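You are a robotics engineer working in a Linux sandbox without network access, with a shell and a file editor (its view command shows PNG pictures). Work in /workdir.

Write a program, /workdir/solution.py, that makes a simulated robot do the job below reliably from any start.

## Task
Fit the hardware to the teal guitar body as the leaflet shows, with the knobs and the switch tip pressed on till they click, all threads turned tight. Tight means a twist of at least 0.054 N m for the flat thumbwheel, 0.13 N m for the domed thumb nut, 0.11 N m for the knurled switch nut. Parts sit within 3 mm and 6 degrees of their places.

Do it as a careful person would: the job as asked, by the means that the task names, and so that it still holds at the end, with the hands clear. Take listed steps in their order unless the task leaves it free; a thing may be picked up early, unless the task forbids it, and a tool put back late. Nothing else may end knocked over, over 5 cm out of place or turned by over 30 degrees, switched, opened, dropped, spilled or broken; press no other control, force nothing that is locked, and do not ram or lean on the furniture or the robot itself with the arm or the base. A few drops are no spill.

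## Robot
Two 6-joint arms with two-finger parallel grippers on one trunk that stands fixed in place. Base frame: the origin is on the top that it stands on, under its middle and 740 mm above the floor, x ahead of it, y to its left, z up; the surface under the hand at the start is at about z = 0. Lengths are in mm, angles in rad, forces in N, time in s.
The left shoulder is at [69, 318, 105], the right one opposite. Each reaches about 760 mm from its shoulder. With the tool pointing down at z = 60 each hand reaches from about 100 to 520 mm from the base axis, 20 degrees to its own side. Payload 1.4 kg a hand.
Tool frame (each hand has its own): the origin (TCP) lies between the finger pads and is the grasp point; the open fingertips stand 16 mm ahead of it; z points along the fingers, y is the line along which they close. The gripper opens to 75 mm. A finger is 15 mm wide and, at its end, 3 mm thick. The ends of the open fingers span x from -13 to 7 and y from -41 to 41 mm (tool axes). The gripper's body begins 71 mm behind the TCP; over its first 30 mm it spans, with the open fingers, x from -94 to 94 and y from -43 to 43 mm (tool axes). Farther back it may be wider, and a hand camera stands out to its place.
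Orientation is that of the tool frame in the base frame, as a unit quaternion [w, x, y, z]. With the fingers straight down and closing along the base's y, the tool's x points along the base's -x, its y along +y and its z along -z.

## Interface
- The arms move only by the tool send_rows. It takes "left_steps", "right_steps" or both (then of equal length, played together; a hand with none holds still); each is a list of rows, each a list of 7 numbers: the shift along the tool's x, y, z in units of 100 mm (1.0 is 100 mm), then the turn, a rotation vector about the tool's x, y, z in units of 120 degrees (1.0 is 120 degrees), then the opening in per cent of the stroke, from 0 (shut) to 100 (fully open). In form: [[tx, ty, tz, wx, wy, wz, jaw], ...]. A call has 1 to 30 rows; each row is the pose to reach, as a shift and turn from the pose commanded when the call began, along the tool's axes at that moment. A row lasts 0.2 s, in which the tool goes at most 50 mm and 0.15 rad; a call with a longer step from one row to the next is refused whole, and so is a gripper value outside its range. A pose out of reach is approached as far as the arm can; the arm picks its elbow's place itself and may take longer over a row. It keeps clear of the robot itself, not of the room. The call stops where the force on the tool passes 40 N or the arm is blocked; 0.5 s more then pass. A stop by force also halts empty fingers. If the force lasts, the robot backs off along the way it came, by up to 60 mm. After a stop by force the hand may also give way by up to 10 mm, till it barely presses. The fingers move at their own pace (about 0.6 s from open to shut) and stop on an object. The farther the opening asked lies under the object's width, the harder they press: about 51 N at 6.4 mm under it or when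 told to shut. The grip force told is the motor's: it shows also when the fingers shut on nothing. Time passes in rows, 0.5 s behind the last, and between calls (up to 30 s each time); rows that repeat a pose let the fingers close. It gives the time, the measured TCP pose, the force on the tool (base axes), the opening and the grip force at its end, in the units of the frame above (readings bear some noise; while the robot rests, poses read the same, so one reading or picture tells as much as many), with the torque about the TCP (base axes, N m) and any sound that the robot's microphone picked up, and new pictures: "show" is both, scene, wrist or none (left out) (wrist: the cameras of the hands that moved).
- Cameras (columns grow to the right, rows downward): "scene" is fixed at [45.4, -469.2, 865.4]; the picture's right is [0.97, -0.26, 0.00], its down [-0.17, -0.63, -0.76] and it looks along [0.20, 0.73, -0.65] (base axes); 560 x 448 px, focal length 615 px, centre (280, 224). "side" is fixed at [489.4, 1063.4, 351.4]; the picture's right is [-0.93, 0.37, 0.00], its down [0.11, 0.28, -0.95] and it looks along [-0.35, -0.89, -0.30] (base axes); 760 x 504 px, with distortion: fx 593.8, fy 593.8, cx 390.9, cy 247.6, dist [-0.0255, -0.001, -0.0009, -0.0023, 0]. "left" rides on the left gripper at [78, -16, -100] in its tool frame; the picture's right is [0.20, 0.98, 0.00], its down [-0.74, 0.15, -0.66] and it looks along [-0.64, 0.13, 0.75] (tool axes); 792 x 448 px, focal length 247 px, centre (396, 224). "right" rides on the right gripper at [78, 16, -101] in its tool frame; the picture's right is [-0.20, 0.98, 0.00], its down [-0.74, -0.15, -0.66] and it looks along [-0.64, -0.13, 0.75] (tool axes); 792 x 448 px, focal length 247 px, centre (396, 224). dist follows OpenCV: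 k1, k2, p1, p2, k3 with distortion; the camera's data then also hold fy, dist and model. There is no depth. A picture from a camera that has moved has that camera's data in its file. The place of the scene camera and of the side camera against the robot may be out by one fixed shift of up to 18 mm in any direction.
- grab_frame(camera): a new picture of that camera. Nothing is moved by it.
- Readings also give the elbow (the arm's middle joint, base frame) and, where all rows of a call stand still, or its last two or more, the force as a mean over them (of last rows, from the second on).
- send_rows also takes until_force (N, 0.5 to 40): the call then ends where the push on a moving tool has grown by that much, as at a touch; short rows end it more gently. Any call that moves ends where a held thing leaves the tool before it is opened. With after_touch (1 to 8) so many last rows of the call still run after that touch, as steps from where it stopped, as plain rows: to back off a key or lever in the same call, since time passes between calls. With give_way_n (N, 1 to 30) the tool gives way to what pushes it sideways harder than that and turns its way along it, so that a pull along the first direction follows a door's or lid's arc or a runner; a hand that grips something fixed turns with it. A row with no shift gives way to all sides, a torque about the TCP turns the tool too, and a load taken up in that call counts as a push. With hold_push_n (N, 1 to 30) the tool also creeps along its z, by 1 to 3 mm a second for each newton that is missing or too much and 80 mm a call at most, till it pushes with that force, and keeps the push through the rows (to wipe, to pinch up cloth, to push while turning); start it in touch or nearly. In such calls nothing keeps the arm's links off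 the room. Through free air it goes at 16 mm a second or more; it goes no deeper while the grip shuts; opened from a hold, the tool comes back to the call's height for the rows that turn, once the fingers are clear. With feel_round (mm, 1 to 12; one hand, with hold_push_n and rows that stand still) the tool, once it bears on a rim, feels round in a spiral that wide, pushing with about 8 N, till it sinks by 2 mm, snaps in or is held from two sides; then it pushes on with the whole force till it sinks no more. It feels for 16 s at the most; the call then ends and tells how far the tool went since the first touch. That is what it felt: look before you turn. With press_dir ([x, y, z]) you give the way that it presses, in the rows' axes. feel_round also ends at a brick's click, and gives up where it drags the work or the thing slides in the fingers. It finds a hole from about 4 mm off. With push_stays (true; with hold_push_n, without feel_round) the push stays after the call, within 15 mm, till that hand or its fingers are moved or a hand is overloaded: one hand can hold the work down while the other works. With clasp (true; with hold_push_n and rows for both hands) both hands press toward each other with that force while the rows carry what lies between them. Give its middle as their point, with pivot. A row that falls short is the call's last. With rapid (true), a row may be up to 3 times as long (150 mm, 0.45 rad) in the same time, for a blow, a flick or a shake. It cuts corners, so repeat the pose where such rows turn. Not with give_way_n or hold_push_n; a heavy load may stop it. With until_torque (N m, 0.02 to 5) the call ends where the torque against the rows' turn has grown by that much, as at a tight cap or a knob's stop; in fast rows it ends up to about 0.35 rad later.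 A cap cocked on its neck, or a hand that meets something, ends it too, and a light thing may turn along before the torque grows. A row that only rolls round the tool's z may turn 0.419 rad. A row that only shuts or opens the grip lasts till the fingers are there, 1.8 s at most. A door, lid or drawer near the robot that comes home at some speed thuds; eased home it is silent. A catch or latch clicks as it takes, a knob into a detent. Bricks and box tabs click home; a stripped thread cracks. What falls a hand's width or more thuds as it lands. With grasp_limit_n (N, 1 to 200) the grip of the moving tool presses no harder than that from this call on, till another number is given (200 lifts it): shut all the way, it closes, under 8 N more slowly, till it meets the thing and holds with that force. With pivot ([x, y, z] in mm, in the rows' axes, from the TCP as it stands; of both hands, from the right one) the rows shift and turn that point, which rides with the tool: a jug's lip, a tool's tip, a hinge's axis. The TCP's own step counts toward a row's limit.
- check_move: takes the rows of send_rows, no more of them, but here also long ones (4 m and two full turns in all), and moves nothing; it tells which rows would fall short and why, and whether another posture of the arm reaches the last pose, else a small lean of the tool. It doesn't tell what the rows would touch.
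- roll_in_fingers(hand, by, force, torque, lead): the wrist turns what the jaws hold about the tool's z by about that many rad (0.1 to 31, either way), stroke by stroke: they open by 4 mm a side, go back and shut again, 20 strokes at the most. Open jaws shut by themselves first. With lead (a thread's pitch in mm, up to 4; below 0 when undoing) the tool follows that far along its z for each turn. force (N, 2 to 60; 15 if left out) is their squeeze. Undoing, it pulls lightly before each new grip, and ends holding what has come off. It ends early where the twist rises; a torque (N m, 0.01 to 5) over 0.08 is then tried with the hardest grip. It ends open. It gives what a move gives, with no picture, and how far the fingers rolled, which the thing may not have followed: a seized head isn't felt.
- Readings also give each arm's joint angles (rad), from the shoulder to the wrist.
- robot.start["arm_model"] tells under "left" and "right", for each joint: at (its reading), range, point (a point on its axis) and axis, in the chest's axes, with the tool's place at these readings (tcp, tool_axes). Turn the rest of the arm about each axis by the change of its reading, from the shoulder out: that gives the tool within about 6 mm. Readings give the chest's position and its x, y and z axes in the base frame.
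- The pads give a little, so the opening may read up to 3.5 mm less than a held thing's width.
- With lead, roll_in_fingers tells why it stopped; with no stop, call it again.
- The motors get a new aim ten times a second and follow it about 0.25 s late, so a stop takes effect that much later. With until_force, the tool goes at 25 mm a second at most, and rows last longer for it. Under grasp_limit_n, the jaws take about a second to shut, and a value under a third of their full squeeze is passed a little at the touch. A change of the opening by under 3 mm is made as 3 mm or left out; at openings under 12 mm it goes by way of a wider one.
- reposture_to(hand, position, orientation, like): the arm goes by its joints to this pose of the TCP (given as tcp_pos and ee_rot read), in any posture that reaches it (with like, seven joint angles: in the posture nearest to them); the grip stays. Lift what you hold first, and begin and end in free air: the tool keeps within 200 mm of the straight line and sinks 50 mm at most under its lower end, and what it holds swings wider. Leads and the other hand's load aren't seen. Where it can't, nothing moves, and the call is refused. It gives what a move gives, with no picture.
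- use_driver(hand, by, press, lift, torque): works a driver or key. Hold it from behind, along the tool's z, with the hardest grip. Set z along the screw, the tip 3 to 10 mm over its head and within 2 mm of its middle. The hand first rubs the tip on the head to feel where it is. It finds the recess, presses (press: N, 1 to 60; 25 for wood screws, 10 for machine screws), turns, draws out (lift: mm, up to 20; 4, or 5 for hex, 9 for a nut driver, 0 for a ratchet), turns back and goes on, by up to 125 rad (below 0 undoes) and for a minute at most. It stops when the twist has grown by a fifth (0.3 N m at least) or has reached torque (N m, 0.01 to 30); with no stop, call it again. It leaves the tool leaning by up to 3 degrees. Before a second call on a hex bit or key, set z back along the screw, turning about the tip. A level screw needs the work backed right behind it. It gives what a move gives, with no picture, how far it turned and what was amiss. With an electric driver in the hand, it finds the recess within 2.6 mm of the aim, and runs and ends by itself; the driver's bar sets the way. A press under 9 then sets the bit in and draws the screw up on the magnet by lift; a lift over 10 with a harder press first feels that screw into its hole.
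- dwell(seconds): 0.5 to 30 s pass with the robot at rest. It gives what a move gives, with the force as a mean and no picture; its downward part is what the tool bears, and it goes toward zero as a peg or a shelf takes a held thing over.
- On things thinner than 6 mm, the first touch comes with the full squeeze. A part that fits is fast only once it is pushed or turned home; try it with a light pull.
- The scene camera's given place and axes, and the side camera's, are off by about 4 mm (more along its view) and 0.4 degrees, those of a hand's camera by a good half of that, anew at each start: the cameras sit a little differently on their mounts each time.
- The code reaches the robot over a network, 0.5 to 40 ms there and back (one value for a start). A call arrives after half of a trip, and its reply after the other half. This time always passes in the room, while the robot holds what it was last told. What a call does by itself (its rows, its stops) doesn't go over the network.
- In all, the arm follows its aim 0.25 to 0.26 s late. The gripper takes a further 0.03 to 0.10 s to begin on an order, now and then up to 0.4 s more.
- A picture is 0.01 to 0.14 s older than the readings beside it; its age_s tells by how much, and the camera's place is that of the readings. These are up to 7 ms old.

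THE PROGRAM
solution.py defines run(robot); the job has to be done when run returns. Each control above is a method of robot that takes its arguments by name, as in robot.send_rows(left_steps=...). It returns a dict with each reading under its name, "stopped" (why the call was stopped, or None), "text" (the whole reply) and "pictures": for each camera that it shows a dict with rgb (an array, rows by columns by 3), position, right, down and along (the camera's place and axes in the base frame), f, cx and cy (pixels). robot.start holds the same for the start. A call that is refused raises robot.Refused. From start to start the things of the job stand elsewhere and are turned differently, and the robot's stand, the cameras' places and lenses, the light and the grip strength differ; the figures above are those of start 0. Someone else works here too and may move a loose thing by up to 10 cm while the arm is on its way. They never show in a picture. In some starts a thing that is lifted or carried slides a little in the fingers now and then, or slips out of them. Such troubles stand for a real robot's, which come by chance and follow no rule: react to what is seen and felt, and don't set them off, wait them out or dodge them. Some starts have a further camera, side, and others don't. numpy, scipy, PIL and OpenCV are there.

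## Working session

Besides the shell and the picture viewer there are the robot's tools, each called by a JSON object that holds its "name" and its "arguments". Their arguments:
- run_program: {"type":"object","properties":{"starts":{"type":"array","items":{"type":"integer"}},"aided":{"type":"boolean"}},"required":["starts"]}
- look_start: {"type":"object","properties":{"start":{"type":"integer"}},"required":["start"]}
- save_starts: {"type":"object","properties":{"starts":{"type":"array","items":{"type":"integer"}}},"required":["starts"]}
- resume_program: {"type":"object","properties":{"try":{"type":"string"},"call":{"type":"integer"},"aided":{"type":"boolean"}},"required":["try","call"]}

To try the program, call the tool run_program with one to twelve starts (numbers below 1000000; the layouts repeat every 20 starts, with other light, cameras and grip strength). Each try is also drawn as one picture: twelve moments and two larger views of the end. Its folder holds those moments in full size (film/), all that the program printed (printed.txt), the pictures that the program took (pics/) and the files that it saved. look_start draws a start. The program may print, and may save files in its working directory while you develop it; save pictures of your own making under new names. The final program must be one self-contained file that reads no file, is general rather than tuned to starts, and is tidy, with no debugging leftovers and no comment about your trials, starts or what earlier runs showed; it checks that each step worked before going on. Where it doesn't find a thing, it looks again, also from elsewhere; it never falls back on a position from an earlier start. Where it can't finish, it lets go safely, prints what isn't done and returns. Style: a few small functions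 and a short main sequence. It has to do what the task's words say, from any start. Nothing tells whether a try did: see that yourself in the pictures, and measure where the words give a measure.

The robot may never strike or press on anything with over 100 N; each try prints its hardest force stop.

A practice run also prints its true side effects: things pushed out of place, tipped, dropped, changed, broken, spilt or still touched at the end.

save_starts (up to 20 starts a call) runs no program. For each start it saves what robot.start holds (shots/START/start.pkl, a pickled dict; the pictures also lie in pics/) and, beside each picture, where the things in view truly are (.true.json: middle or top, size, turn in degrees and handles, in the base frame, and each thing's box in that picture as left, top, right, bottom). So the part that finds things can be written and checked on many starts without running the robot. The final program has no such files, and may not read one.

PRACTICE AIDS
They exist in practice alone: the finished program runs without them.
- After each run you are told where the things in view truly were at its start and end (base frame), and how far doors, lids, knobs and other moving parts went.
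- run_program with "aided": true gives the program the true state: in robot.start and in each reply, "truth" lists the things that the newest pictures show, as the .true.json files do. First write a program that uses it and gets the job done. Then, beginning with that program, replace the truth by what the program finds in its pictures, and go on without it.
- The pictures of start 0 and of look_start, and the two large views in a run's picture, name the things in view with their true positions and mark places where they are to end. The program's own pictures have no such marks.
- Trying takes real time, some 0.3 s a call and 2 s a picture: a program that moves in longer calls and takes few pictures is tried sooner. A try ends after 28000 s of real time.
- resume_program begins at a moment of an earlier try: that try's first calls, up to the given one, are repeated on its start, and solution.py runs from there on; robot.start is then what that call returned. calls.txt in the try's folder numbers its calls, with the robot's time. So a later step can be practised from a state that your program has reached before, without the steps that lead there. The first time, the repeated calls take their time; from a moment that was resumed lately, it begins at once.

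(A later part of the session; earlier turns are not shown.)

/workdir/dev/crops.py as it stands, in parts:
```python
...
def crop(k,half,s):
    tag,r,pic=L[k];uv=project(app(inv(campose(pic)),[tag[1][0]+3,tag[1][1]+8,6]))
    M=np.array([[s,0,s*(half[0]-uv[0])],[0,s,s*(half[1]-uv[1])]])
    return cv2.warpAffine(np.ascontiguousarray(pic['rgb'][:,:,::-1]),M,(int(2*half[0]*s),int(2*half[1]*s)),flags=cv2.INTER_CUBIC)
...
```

View /tmp/chk/b567.png

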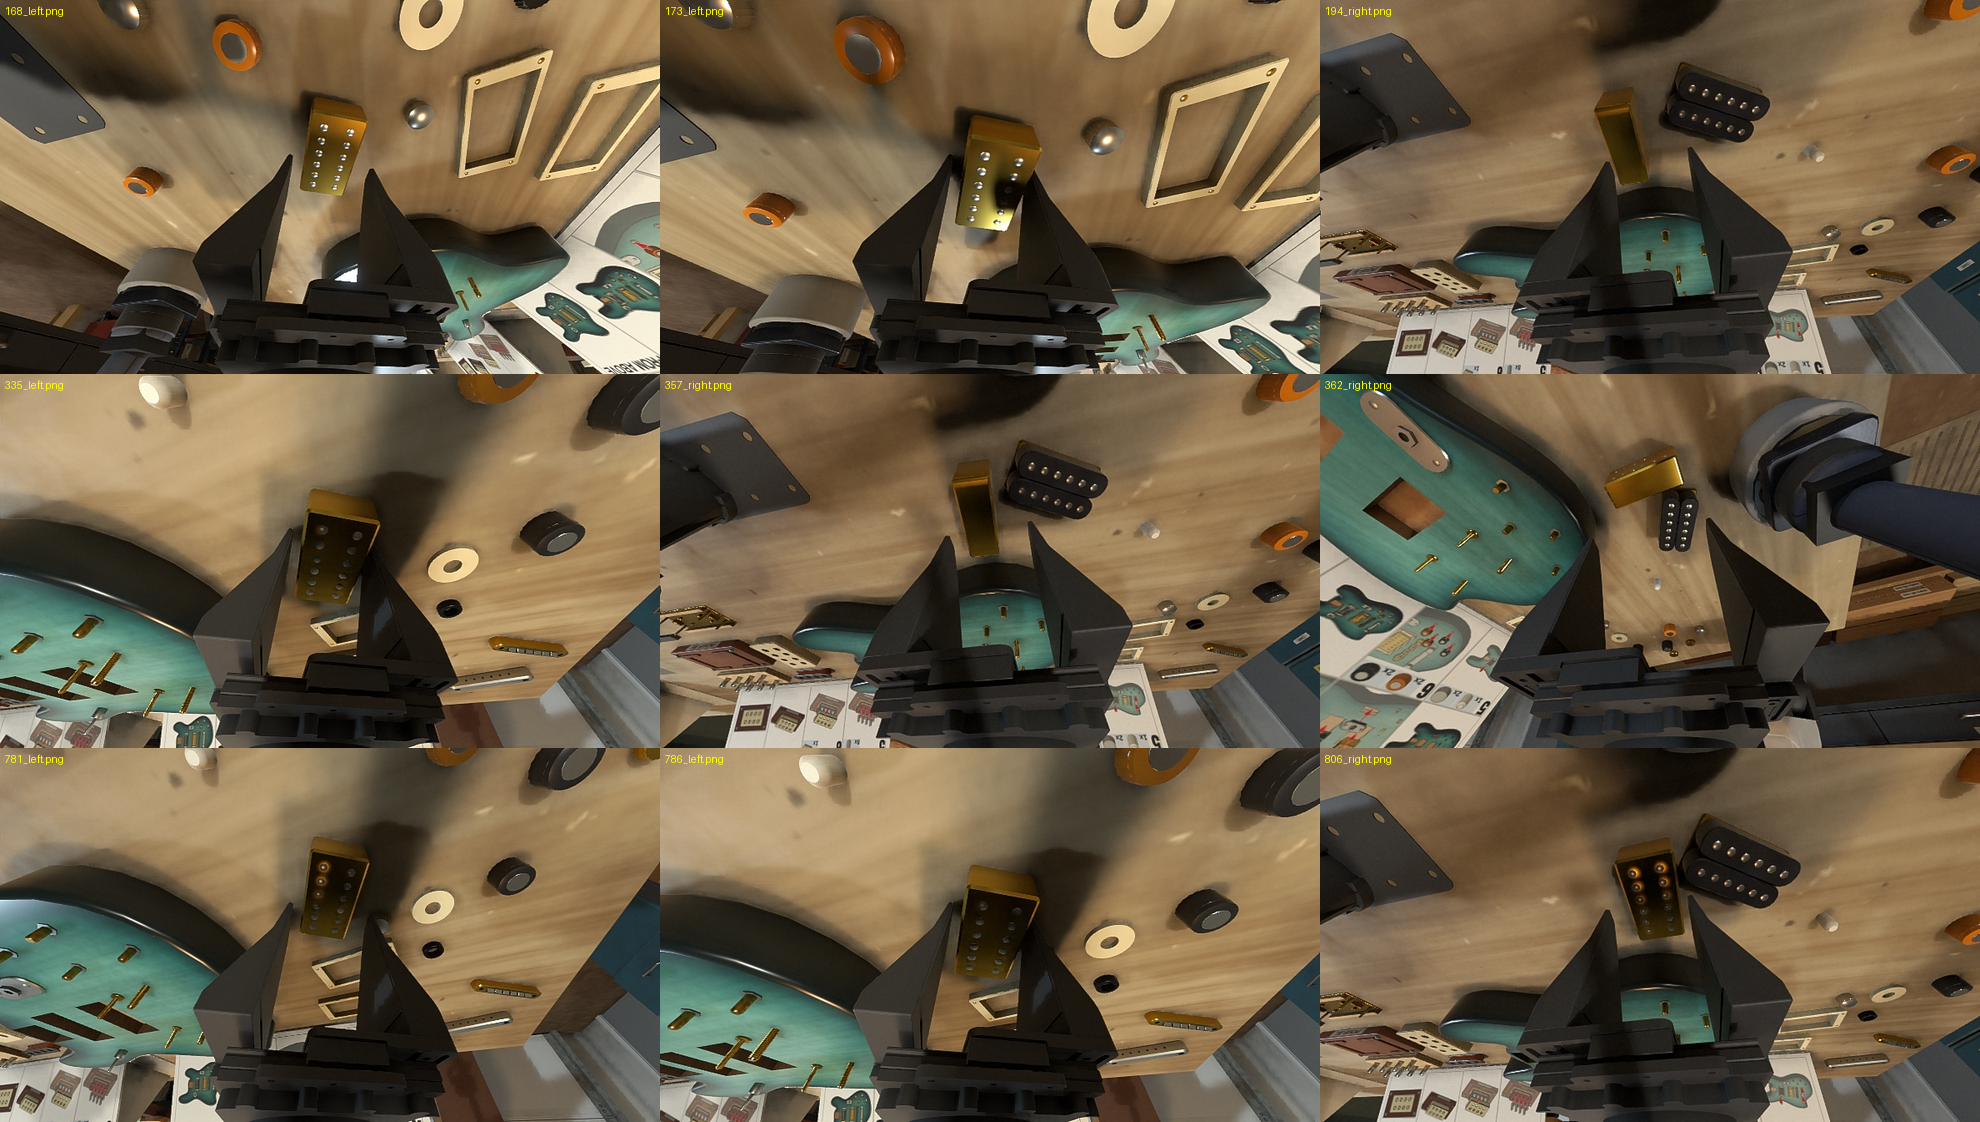

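```bash
cd /workdir; cat > /tmp/chk/m6.py <<'E'
import glob,os,sys
from PIL import Image, ImageDraw
def pics(r):
    p=glob.glob(r+'/pics/*.png')
    return sorted(p,key=lambda s:int(os.path.basename(s).split('_')[0]))
for s in '514 515 516 517 518 519 560 563 573 567'.split():
    p=pics('/workdir/runs/072_start'+s)
    a=200 if s=='567' else 34
    p=list(enumerate(p))[a:-6:2]
    cols=11
    w,h=180,140
    W=Image.new('RGB',(w*cols,h*((len(p)+cols-1)//cols)))
    for n,(k,f) in enumerate(p):
        im=Image.open(f).convert('RGB')
        if im.size[0]==792: im=im.crop((240,50,550,291))
        im=im.resize((w,h),Image.LANCZOS)
        ImageDraw.Draw(im).text((3,3),f'{k} '+os.path.basename(f)[:-4],fill=(255,255,0))
        W.paste(im,(w*(n%cols),h*(n//cols)))
    W.save(f'/tmp/chk/s{s}.png')
E
python3 /tmp/chk/m6.py
```

```text
(no output)
```

View /tmp/chk/s515.png

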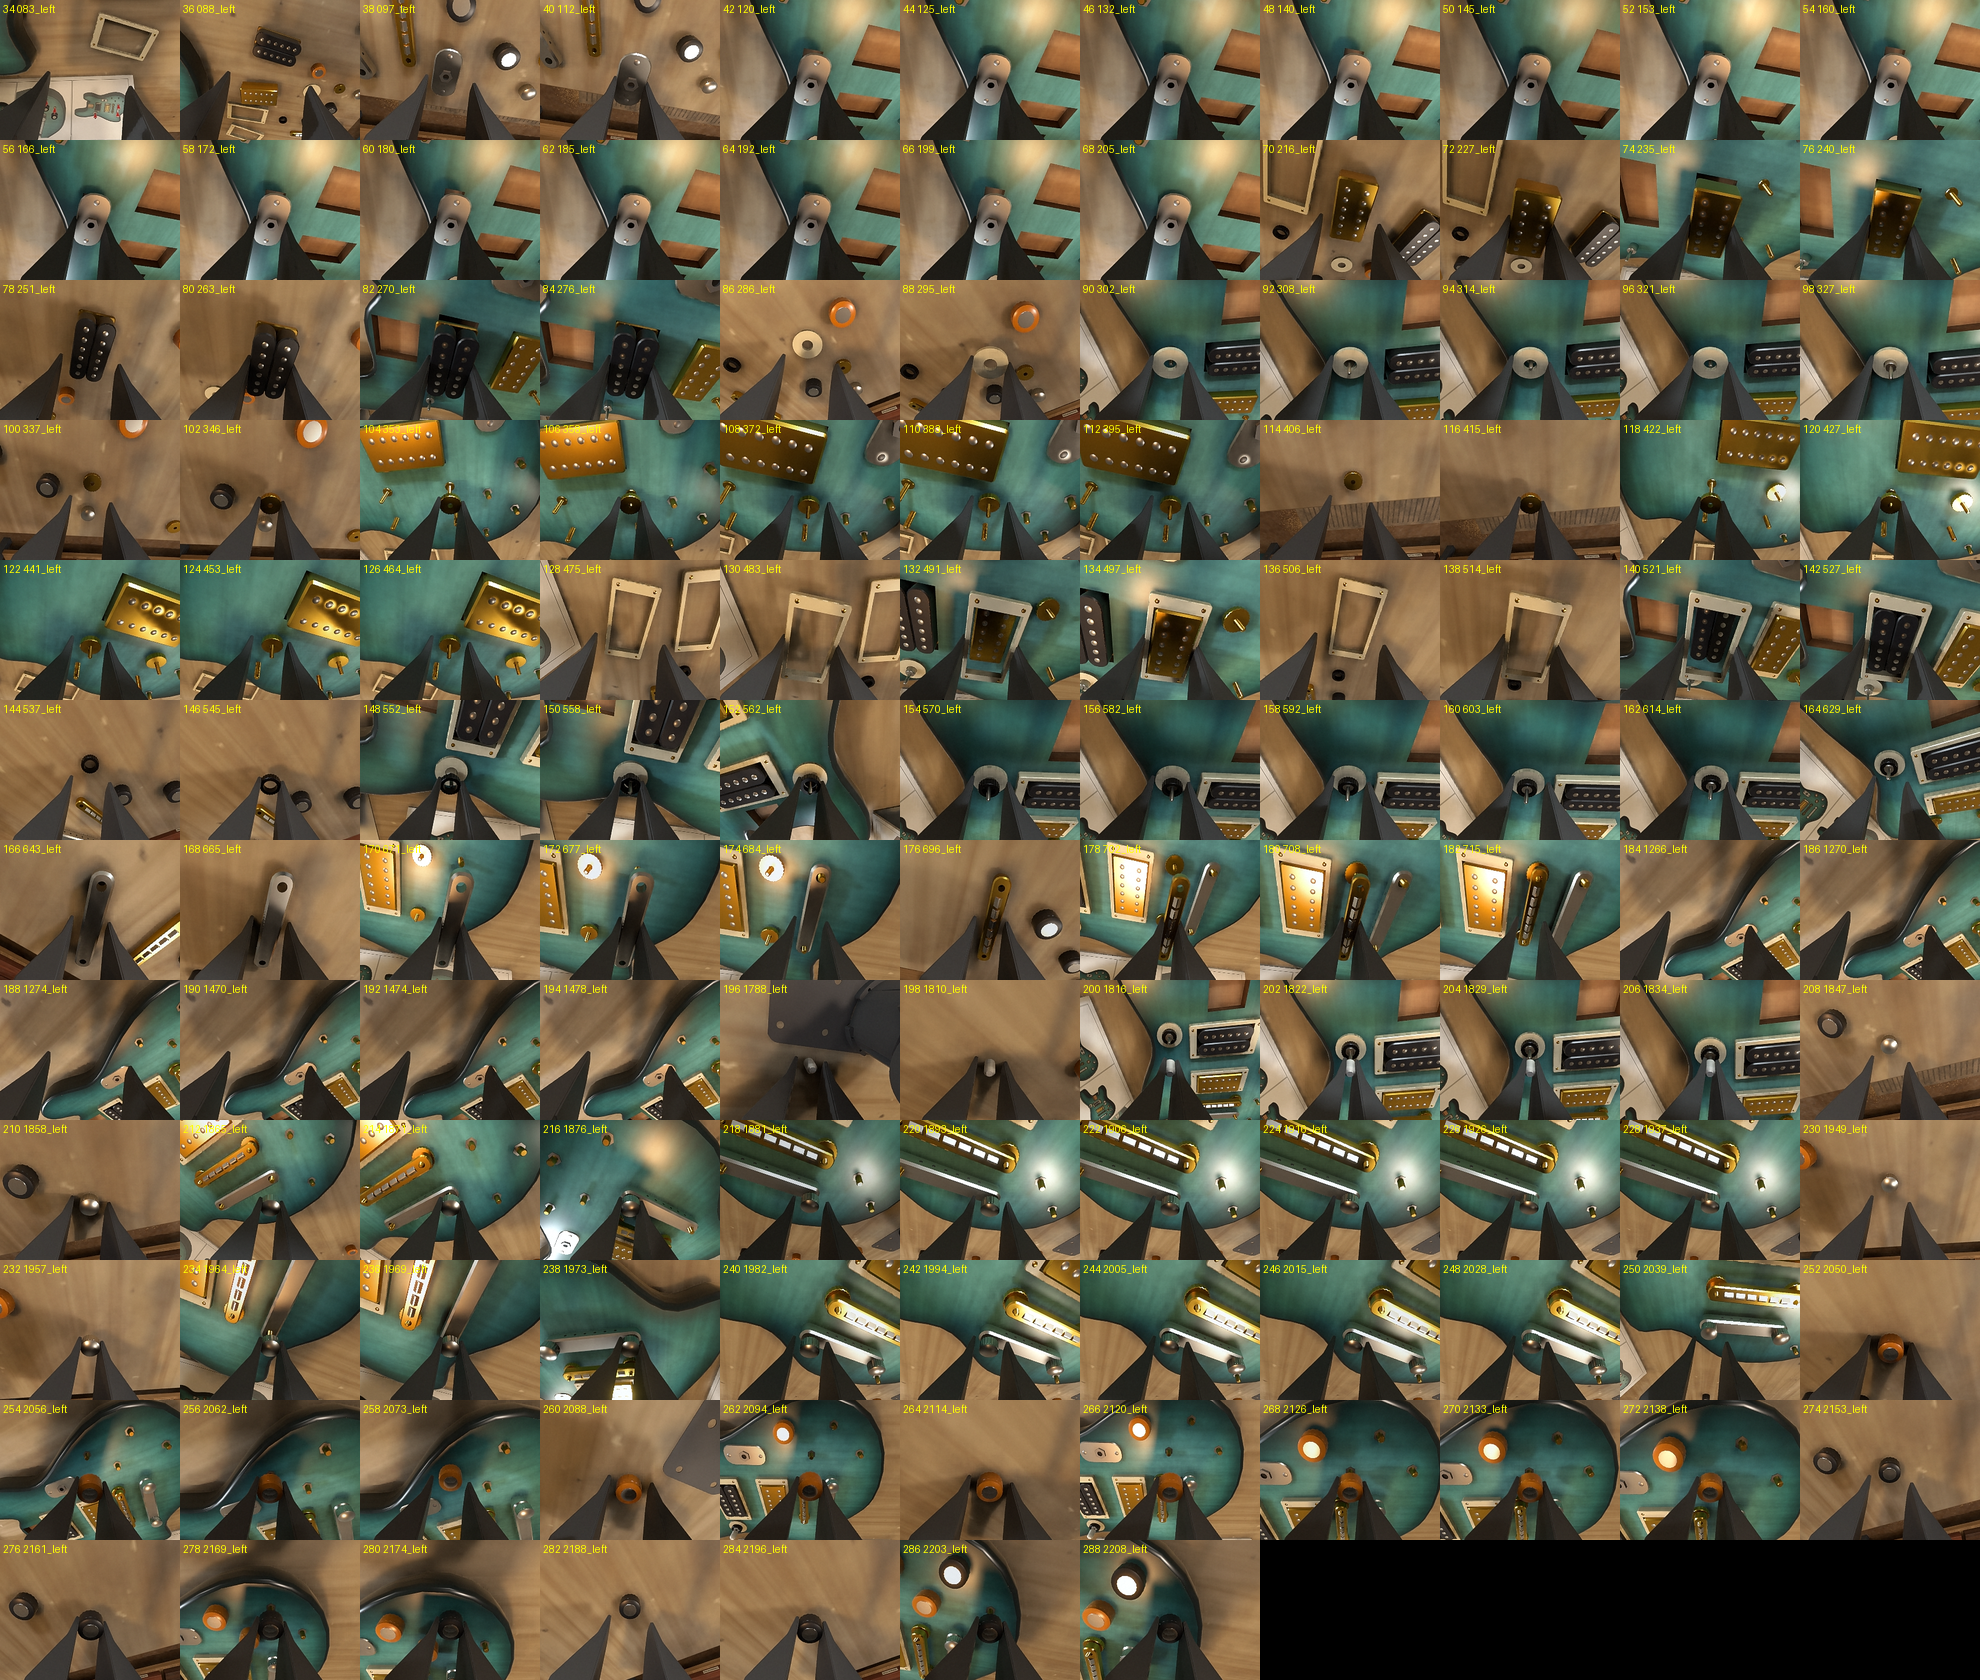

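View /tmp/chk/s514.png

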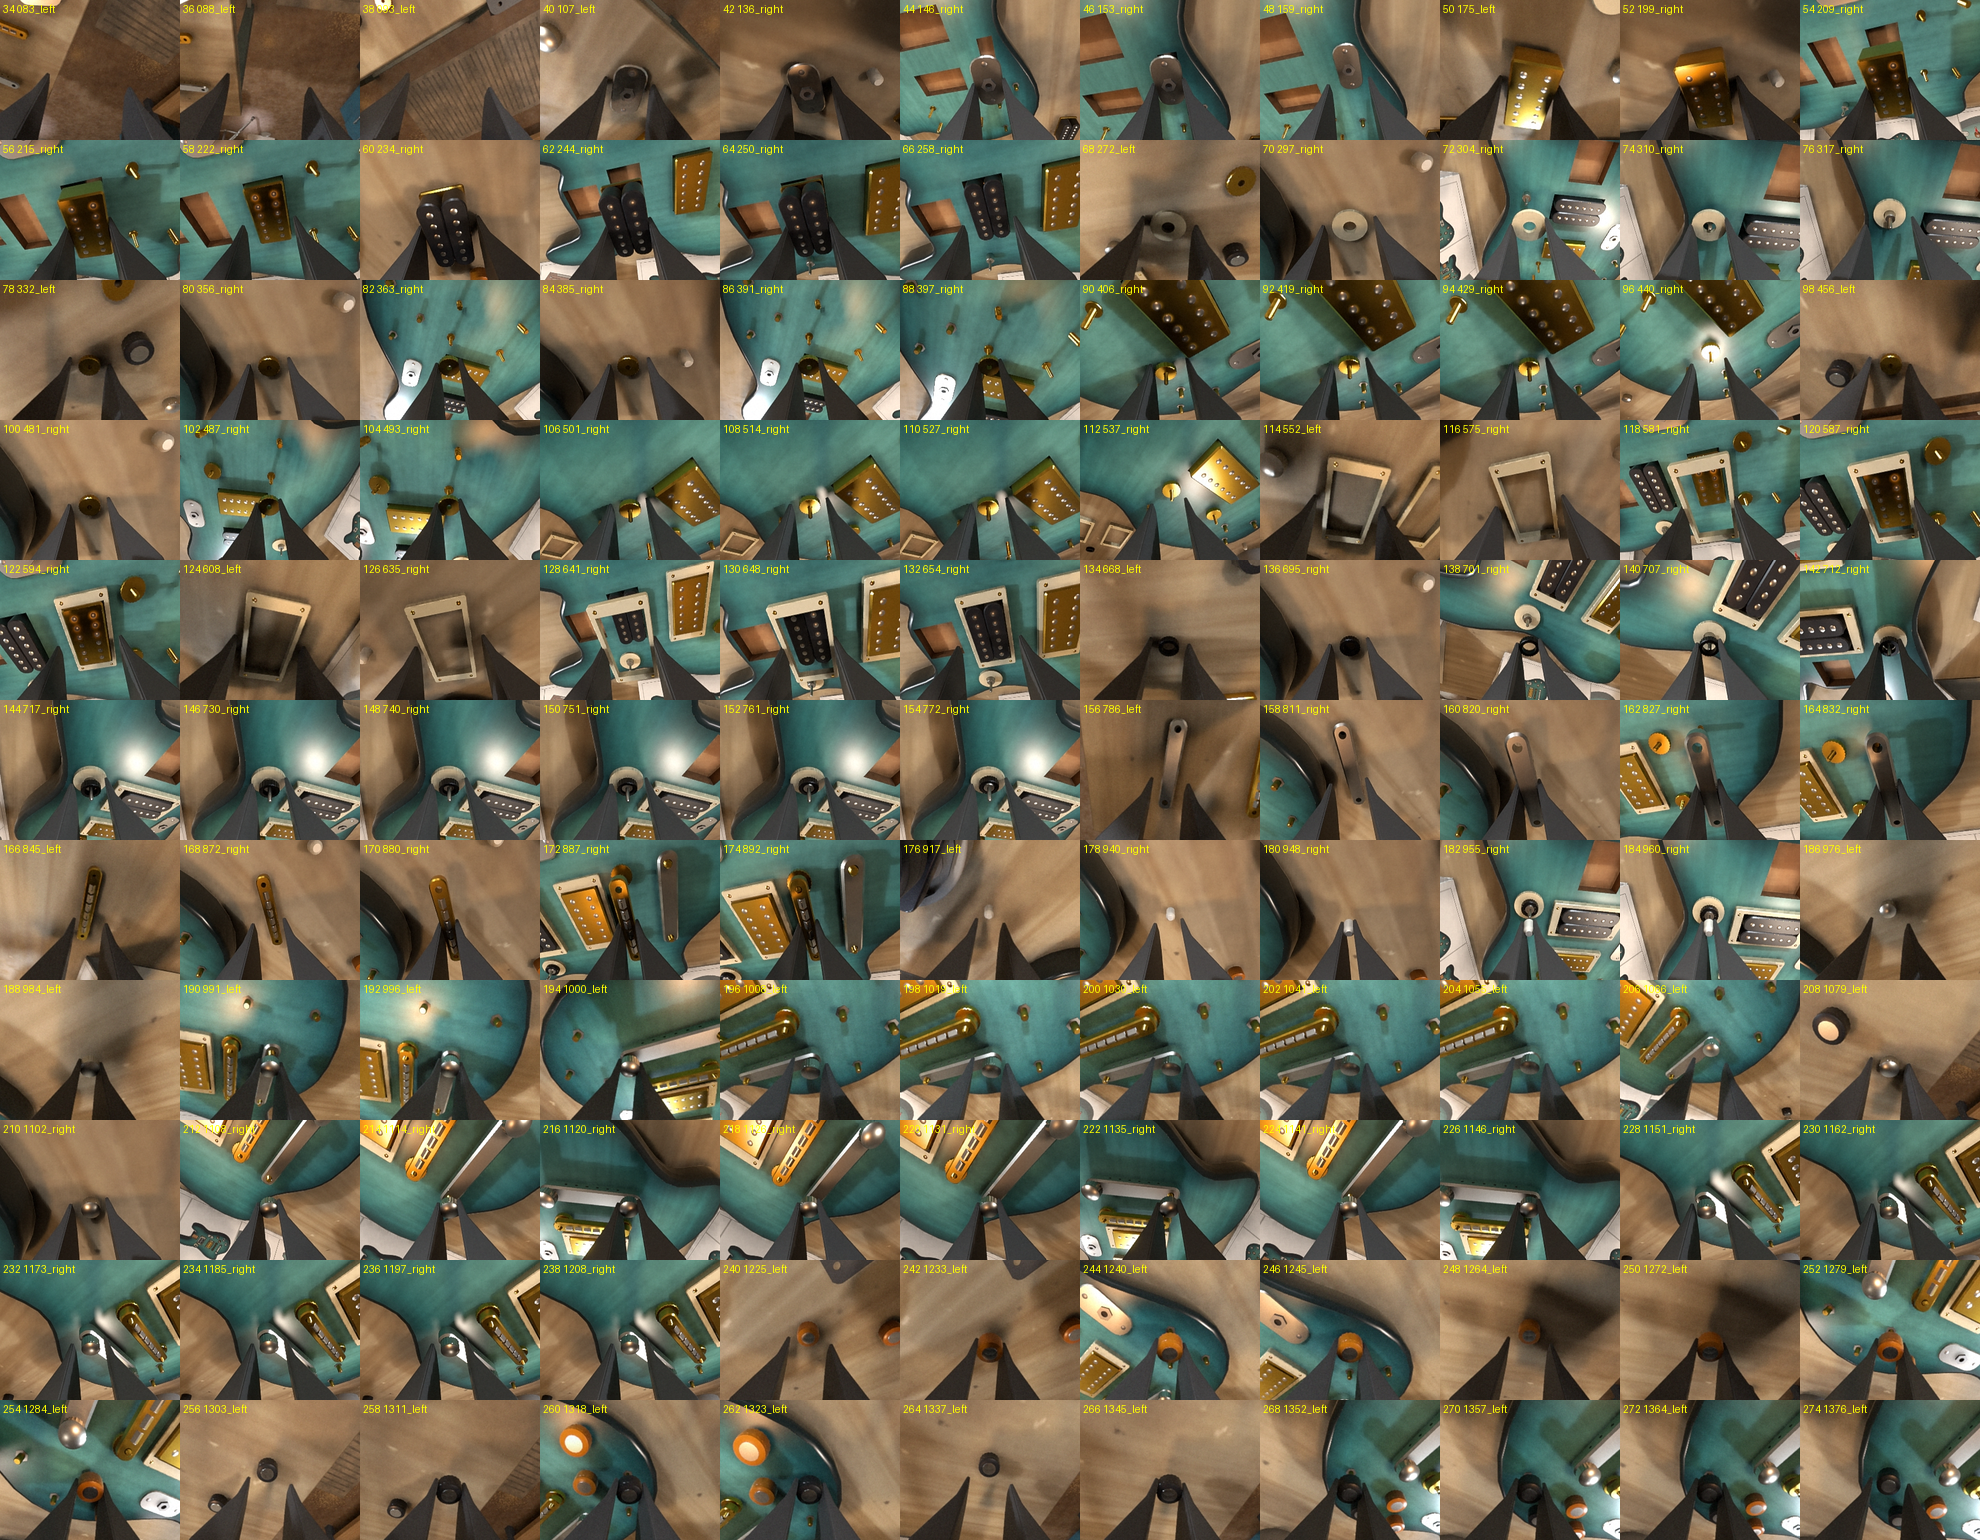

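View /tmp/chk/s516.png

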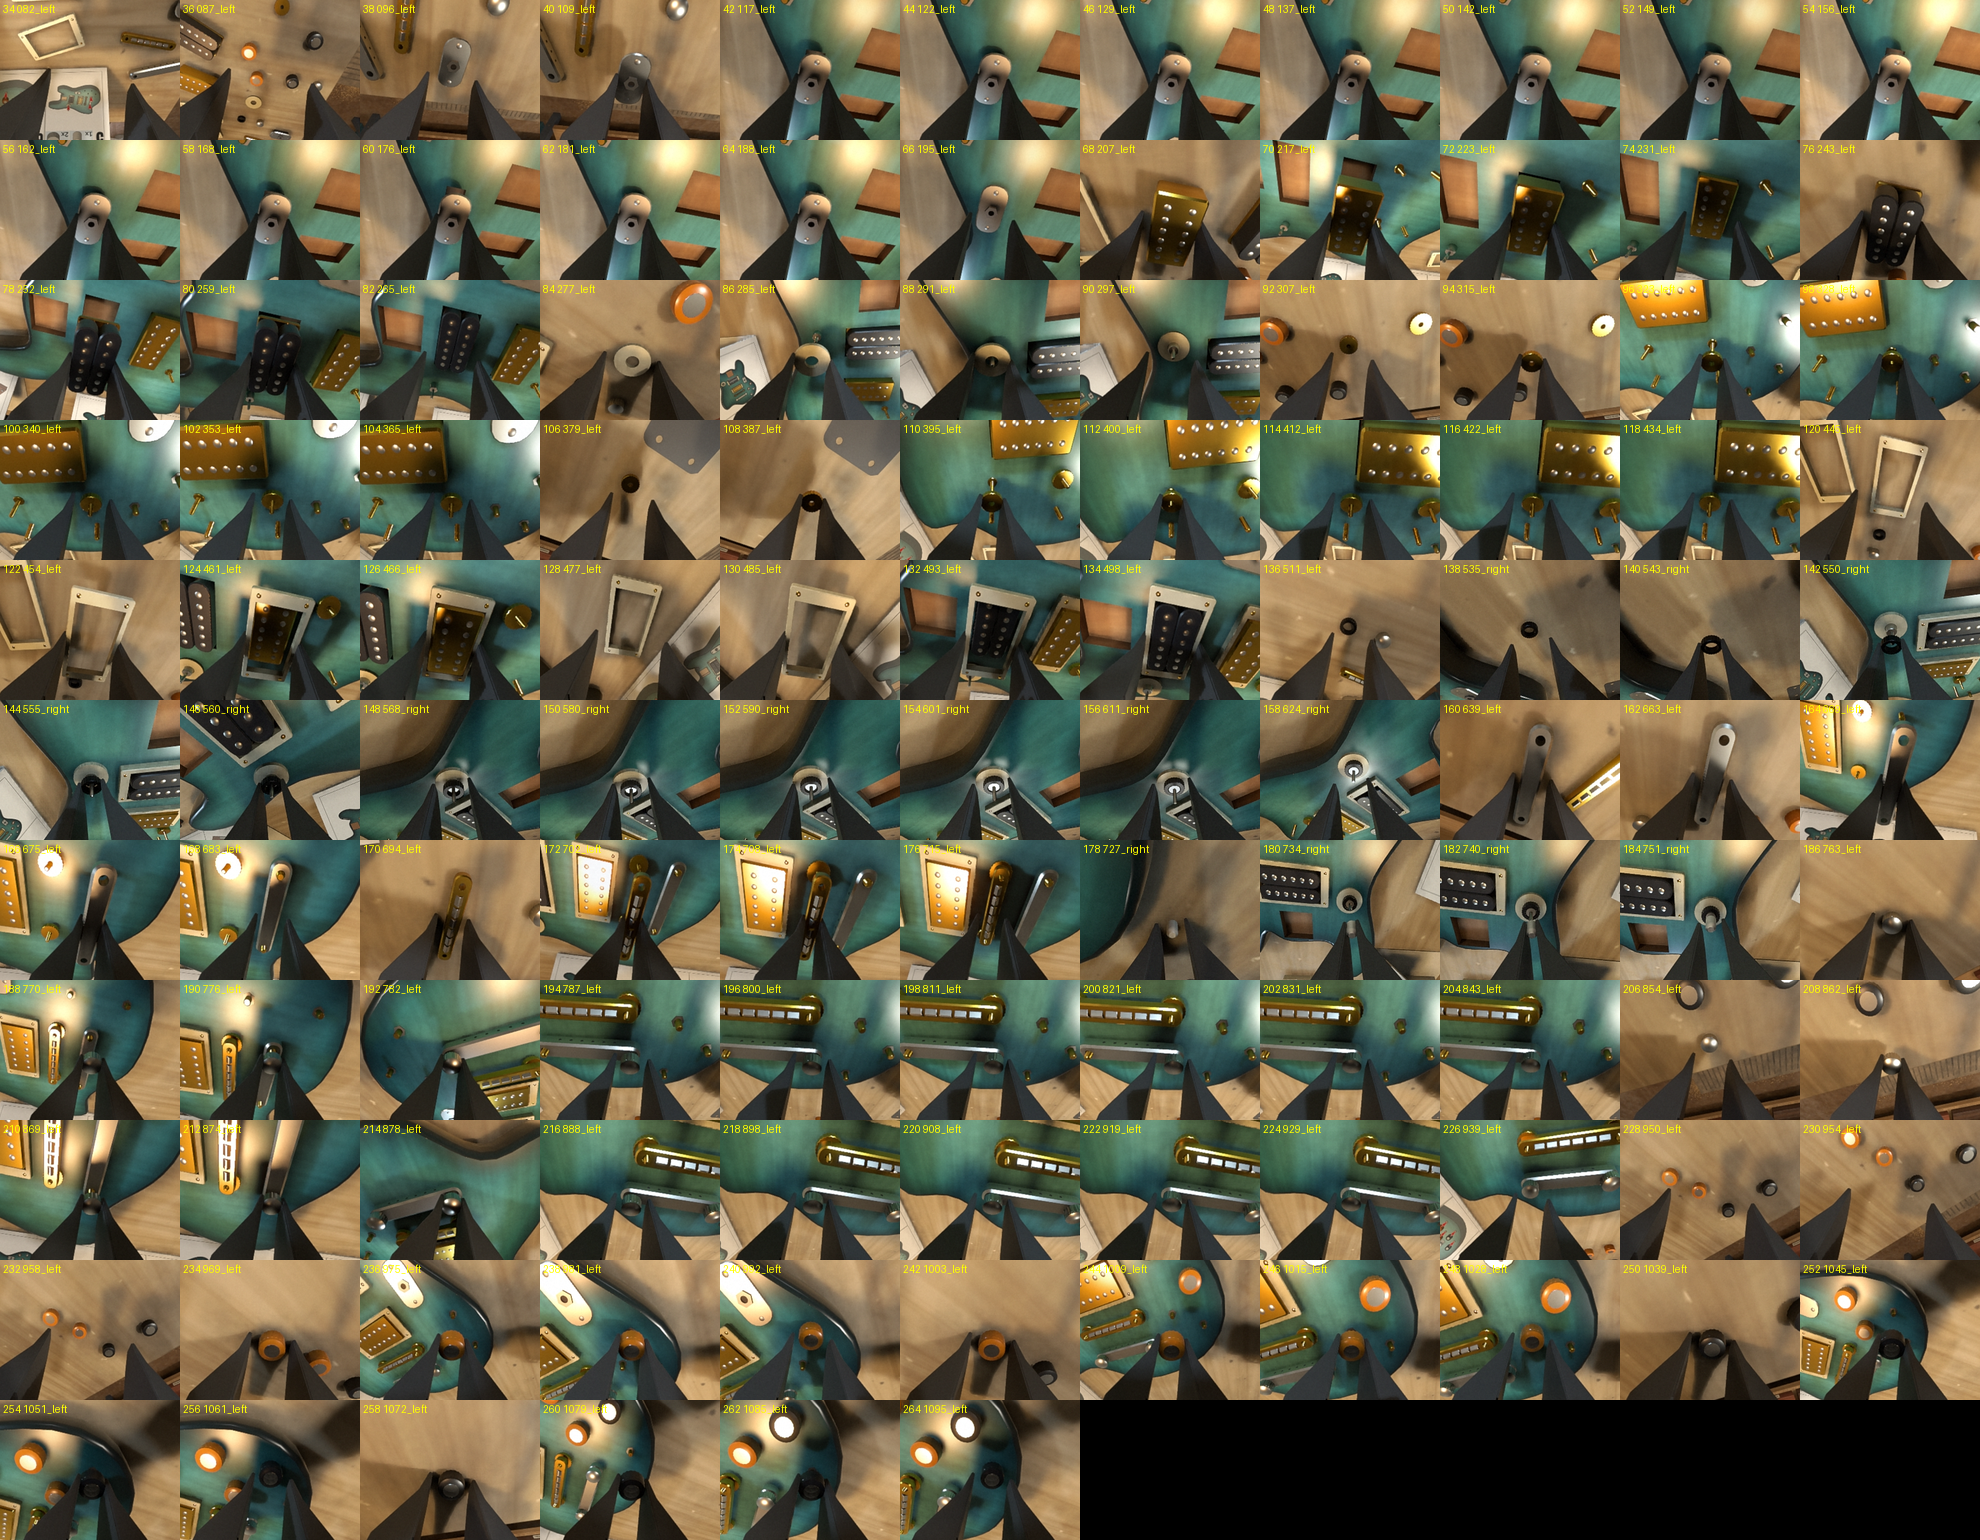

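View /tmp/chk/s517.png

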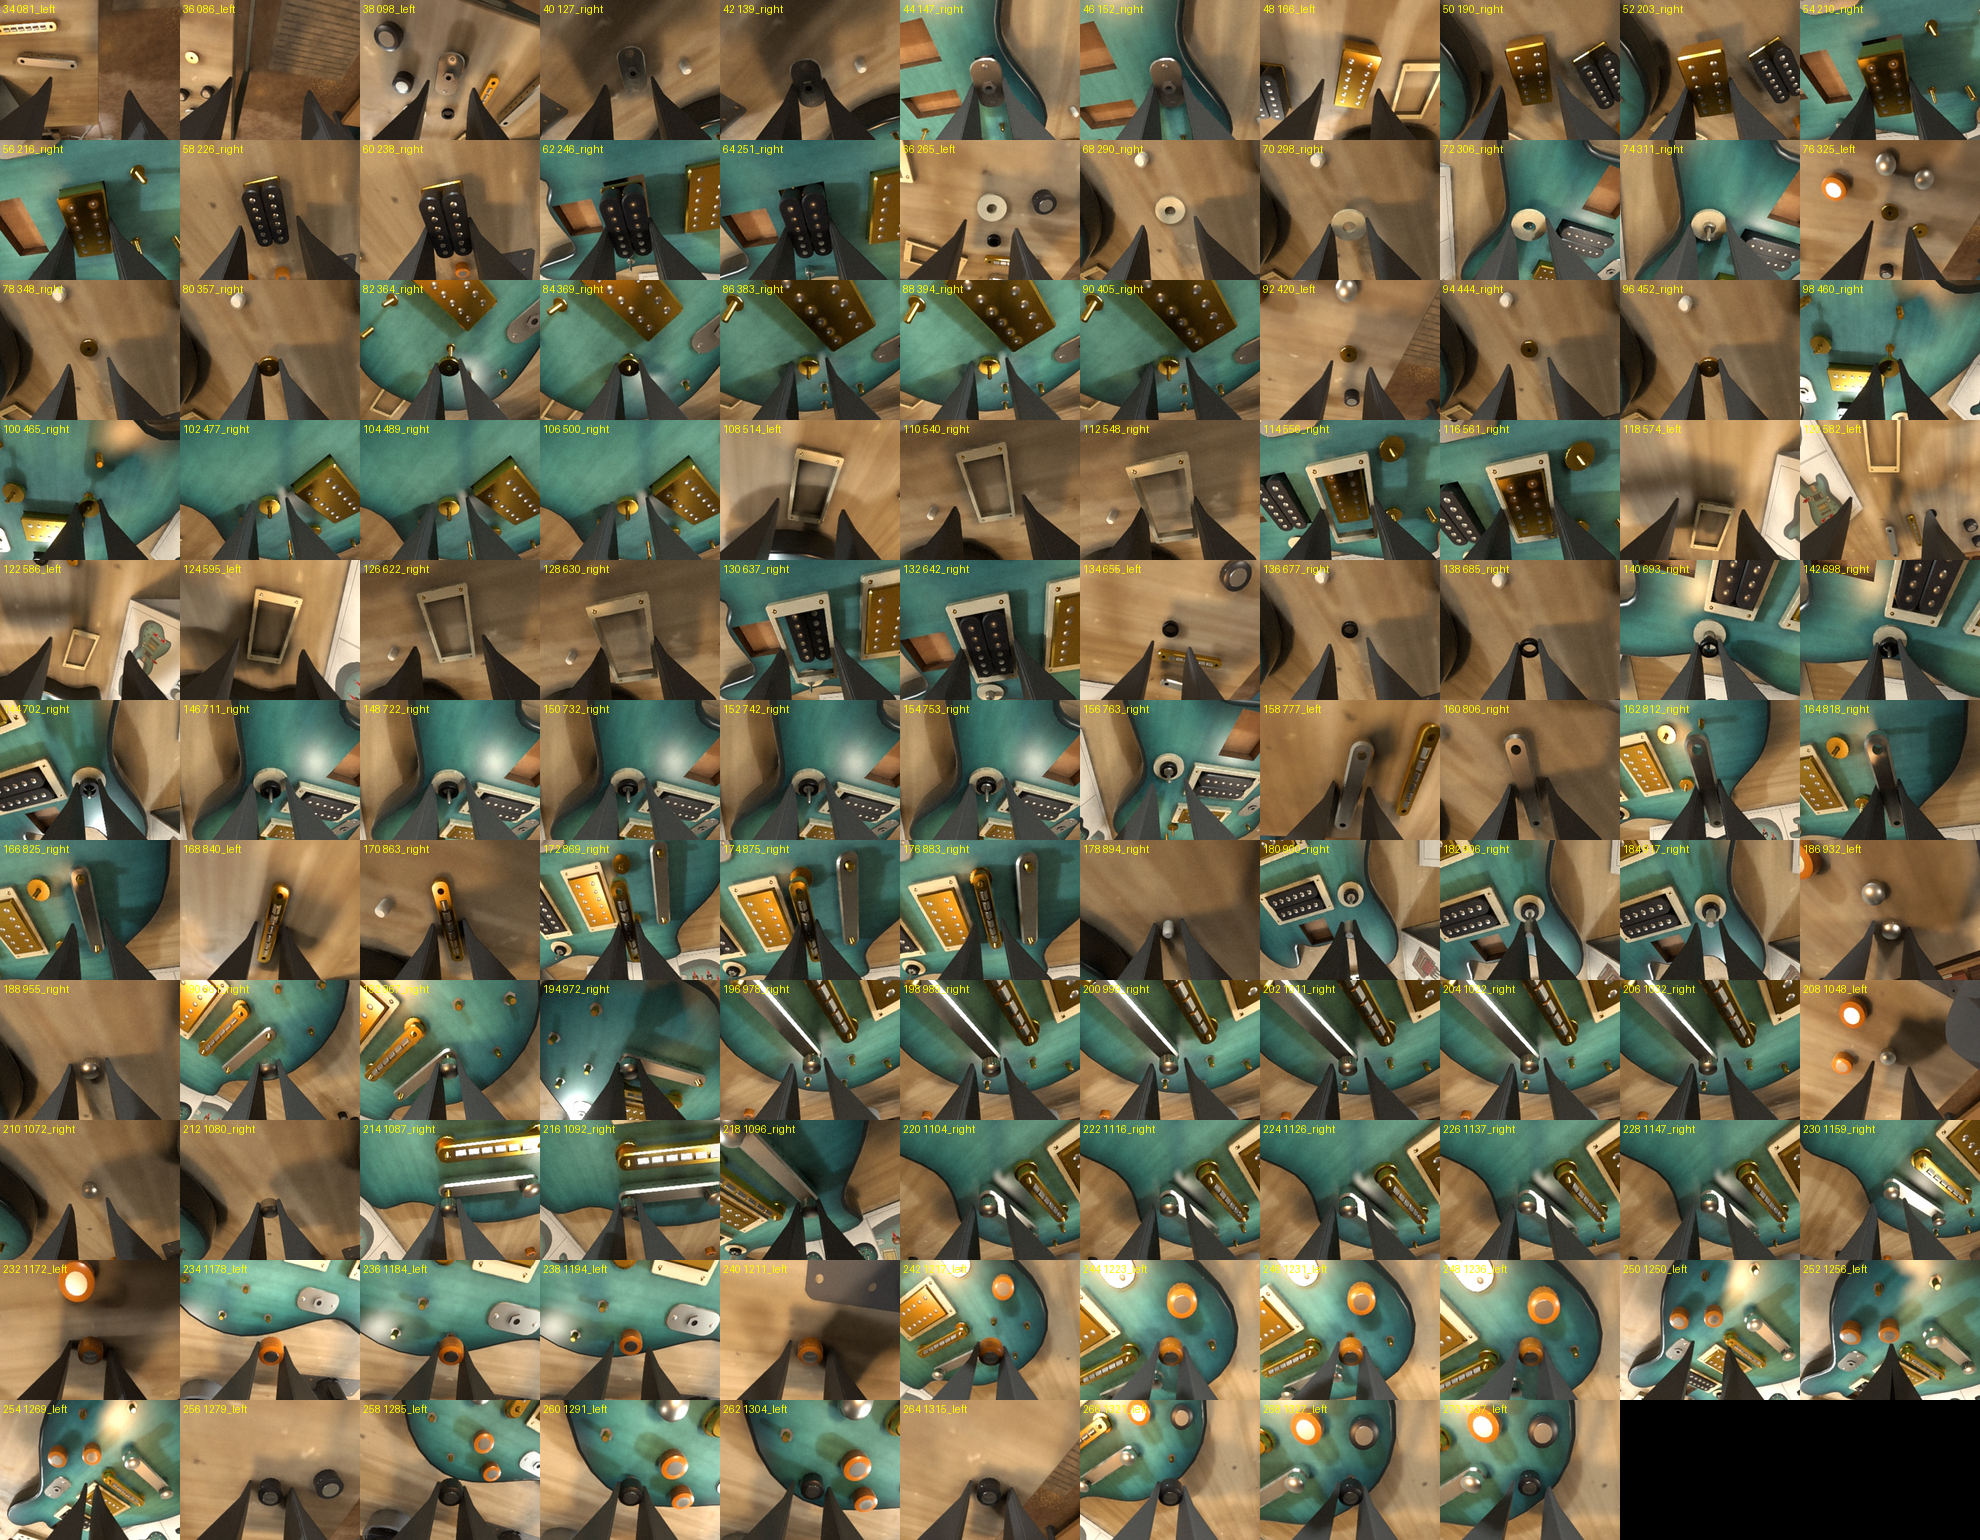

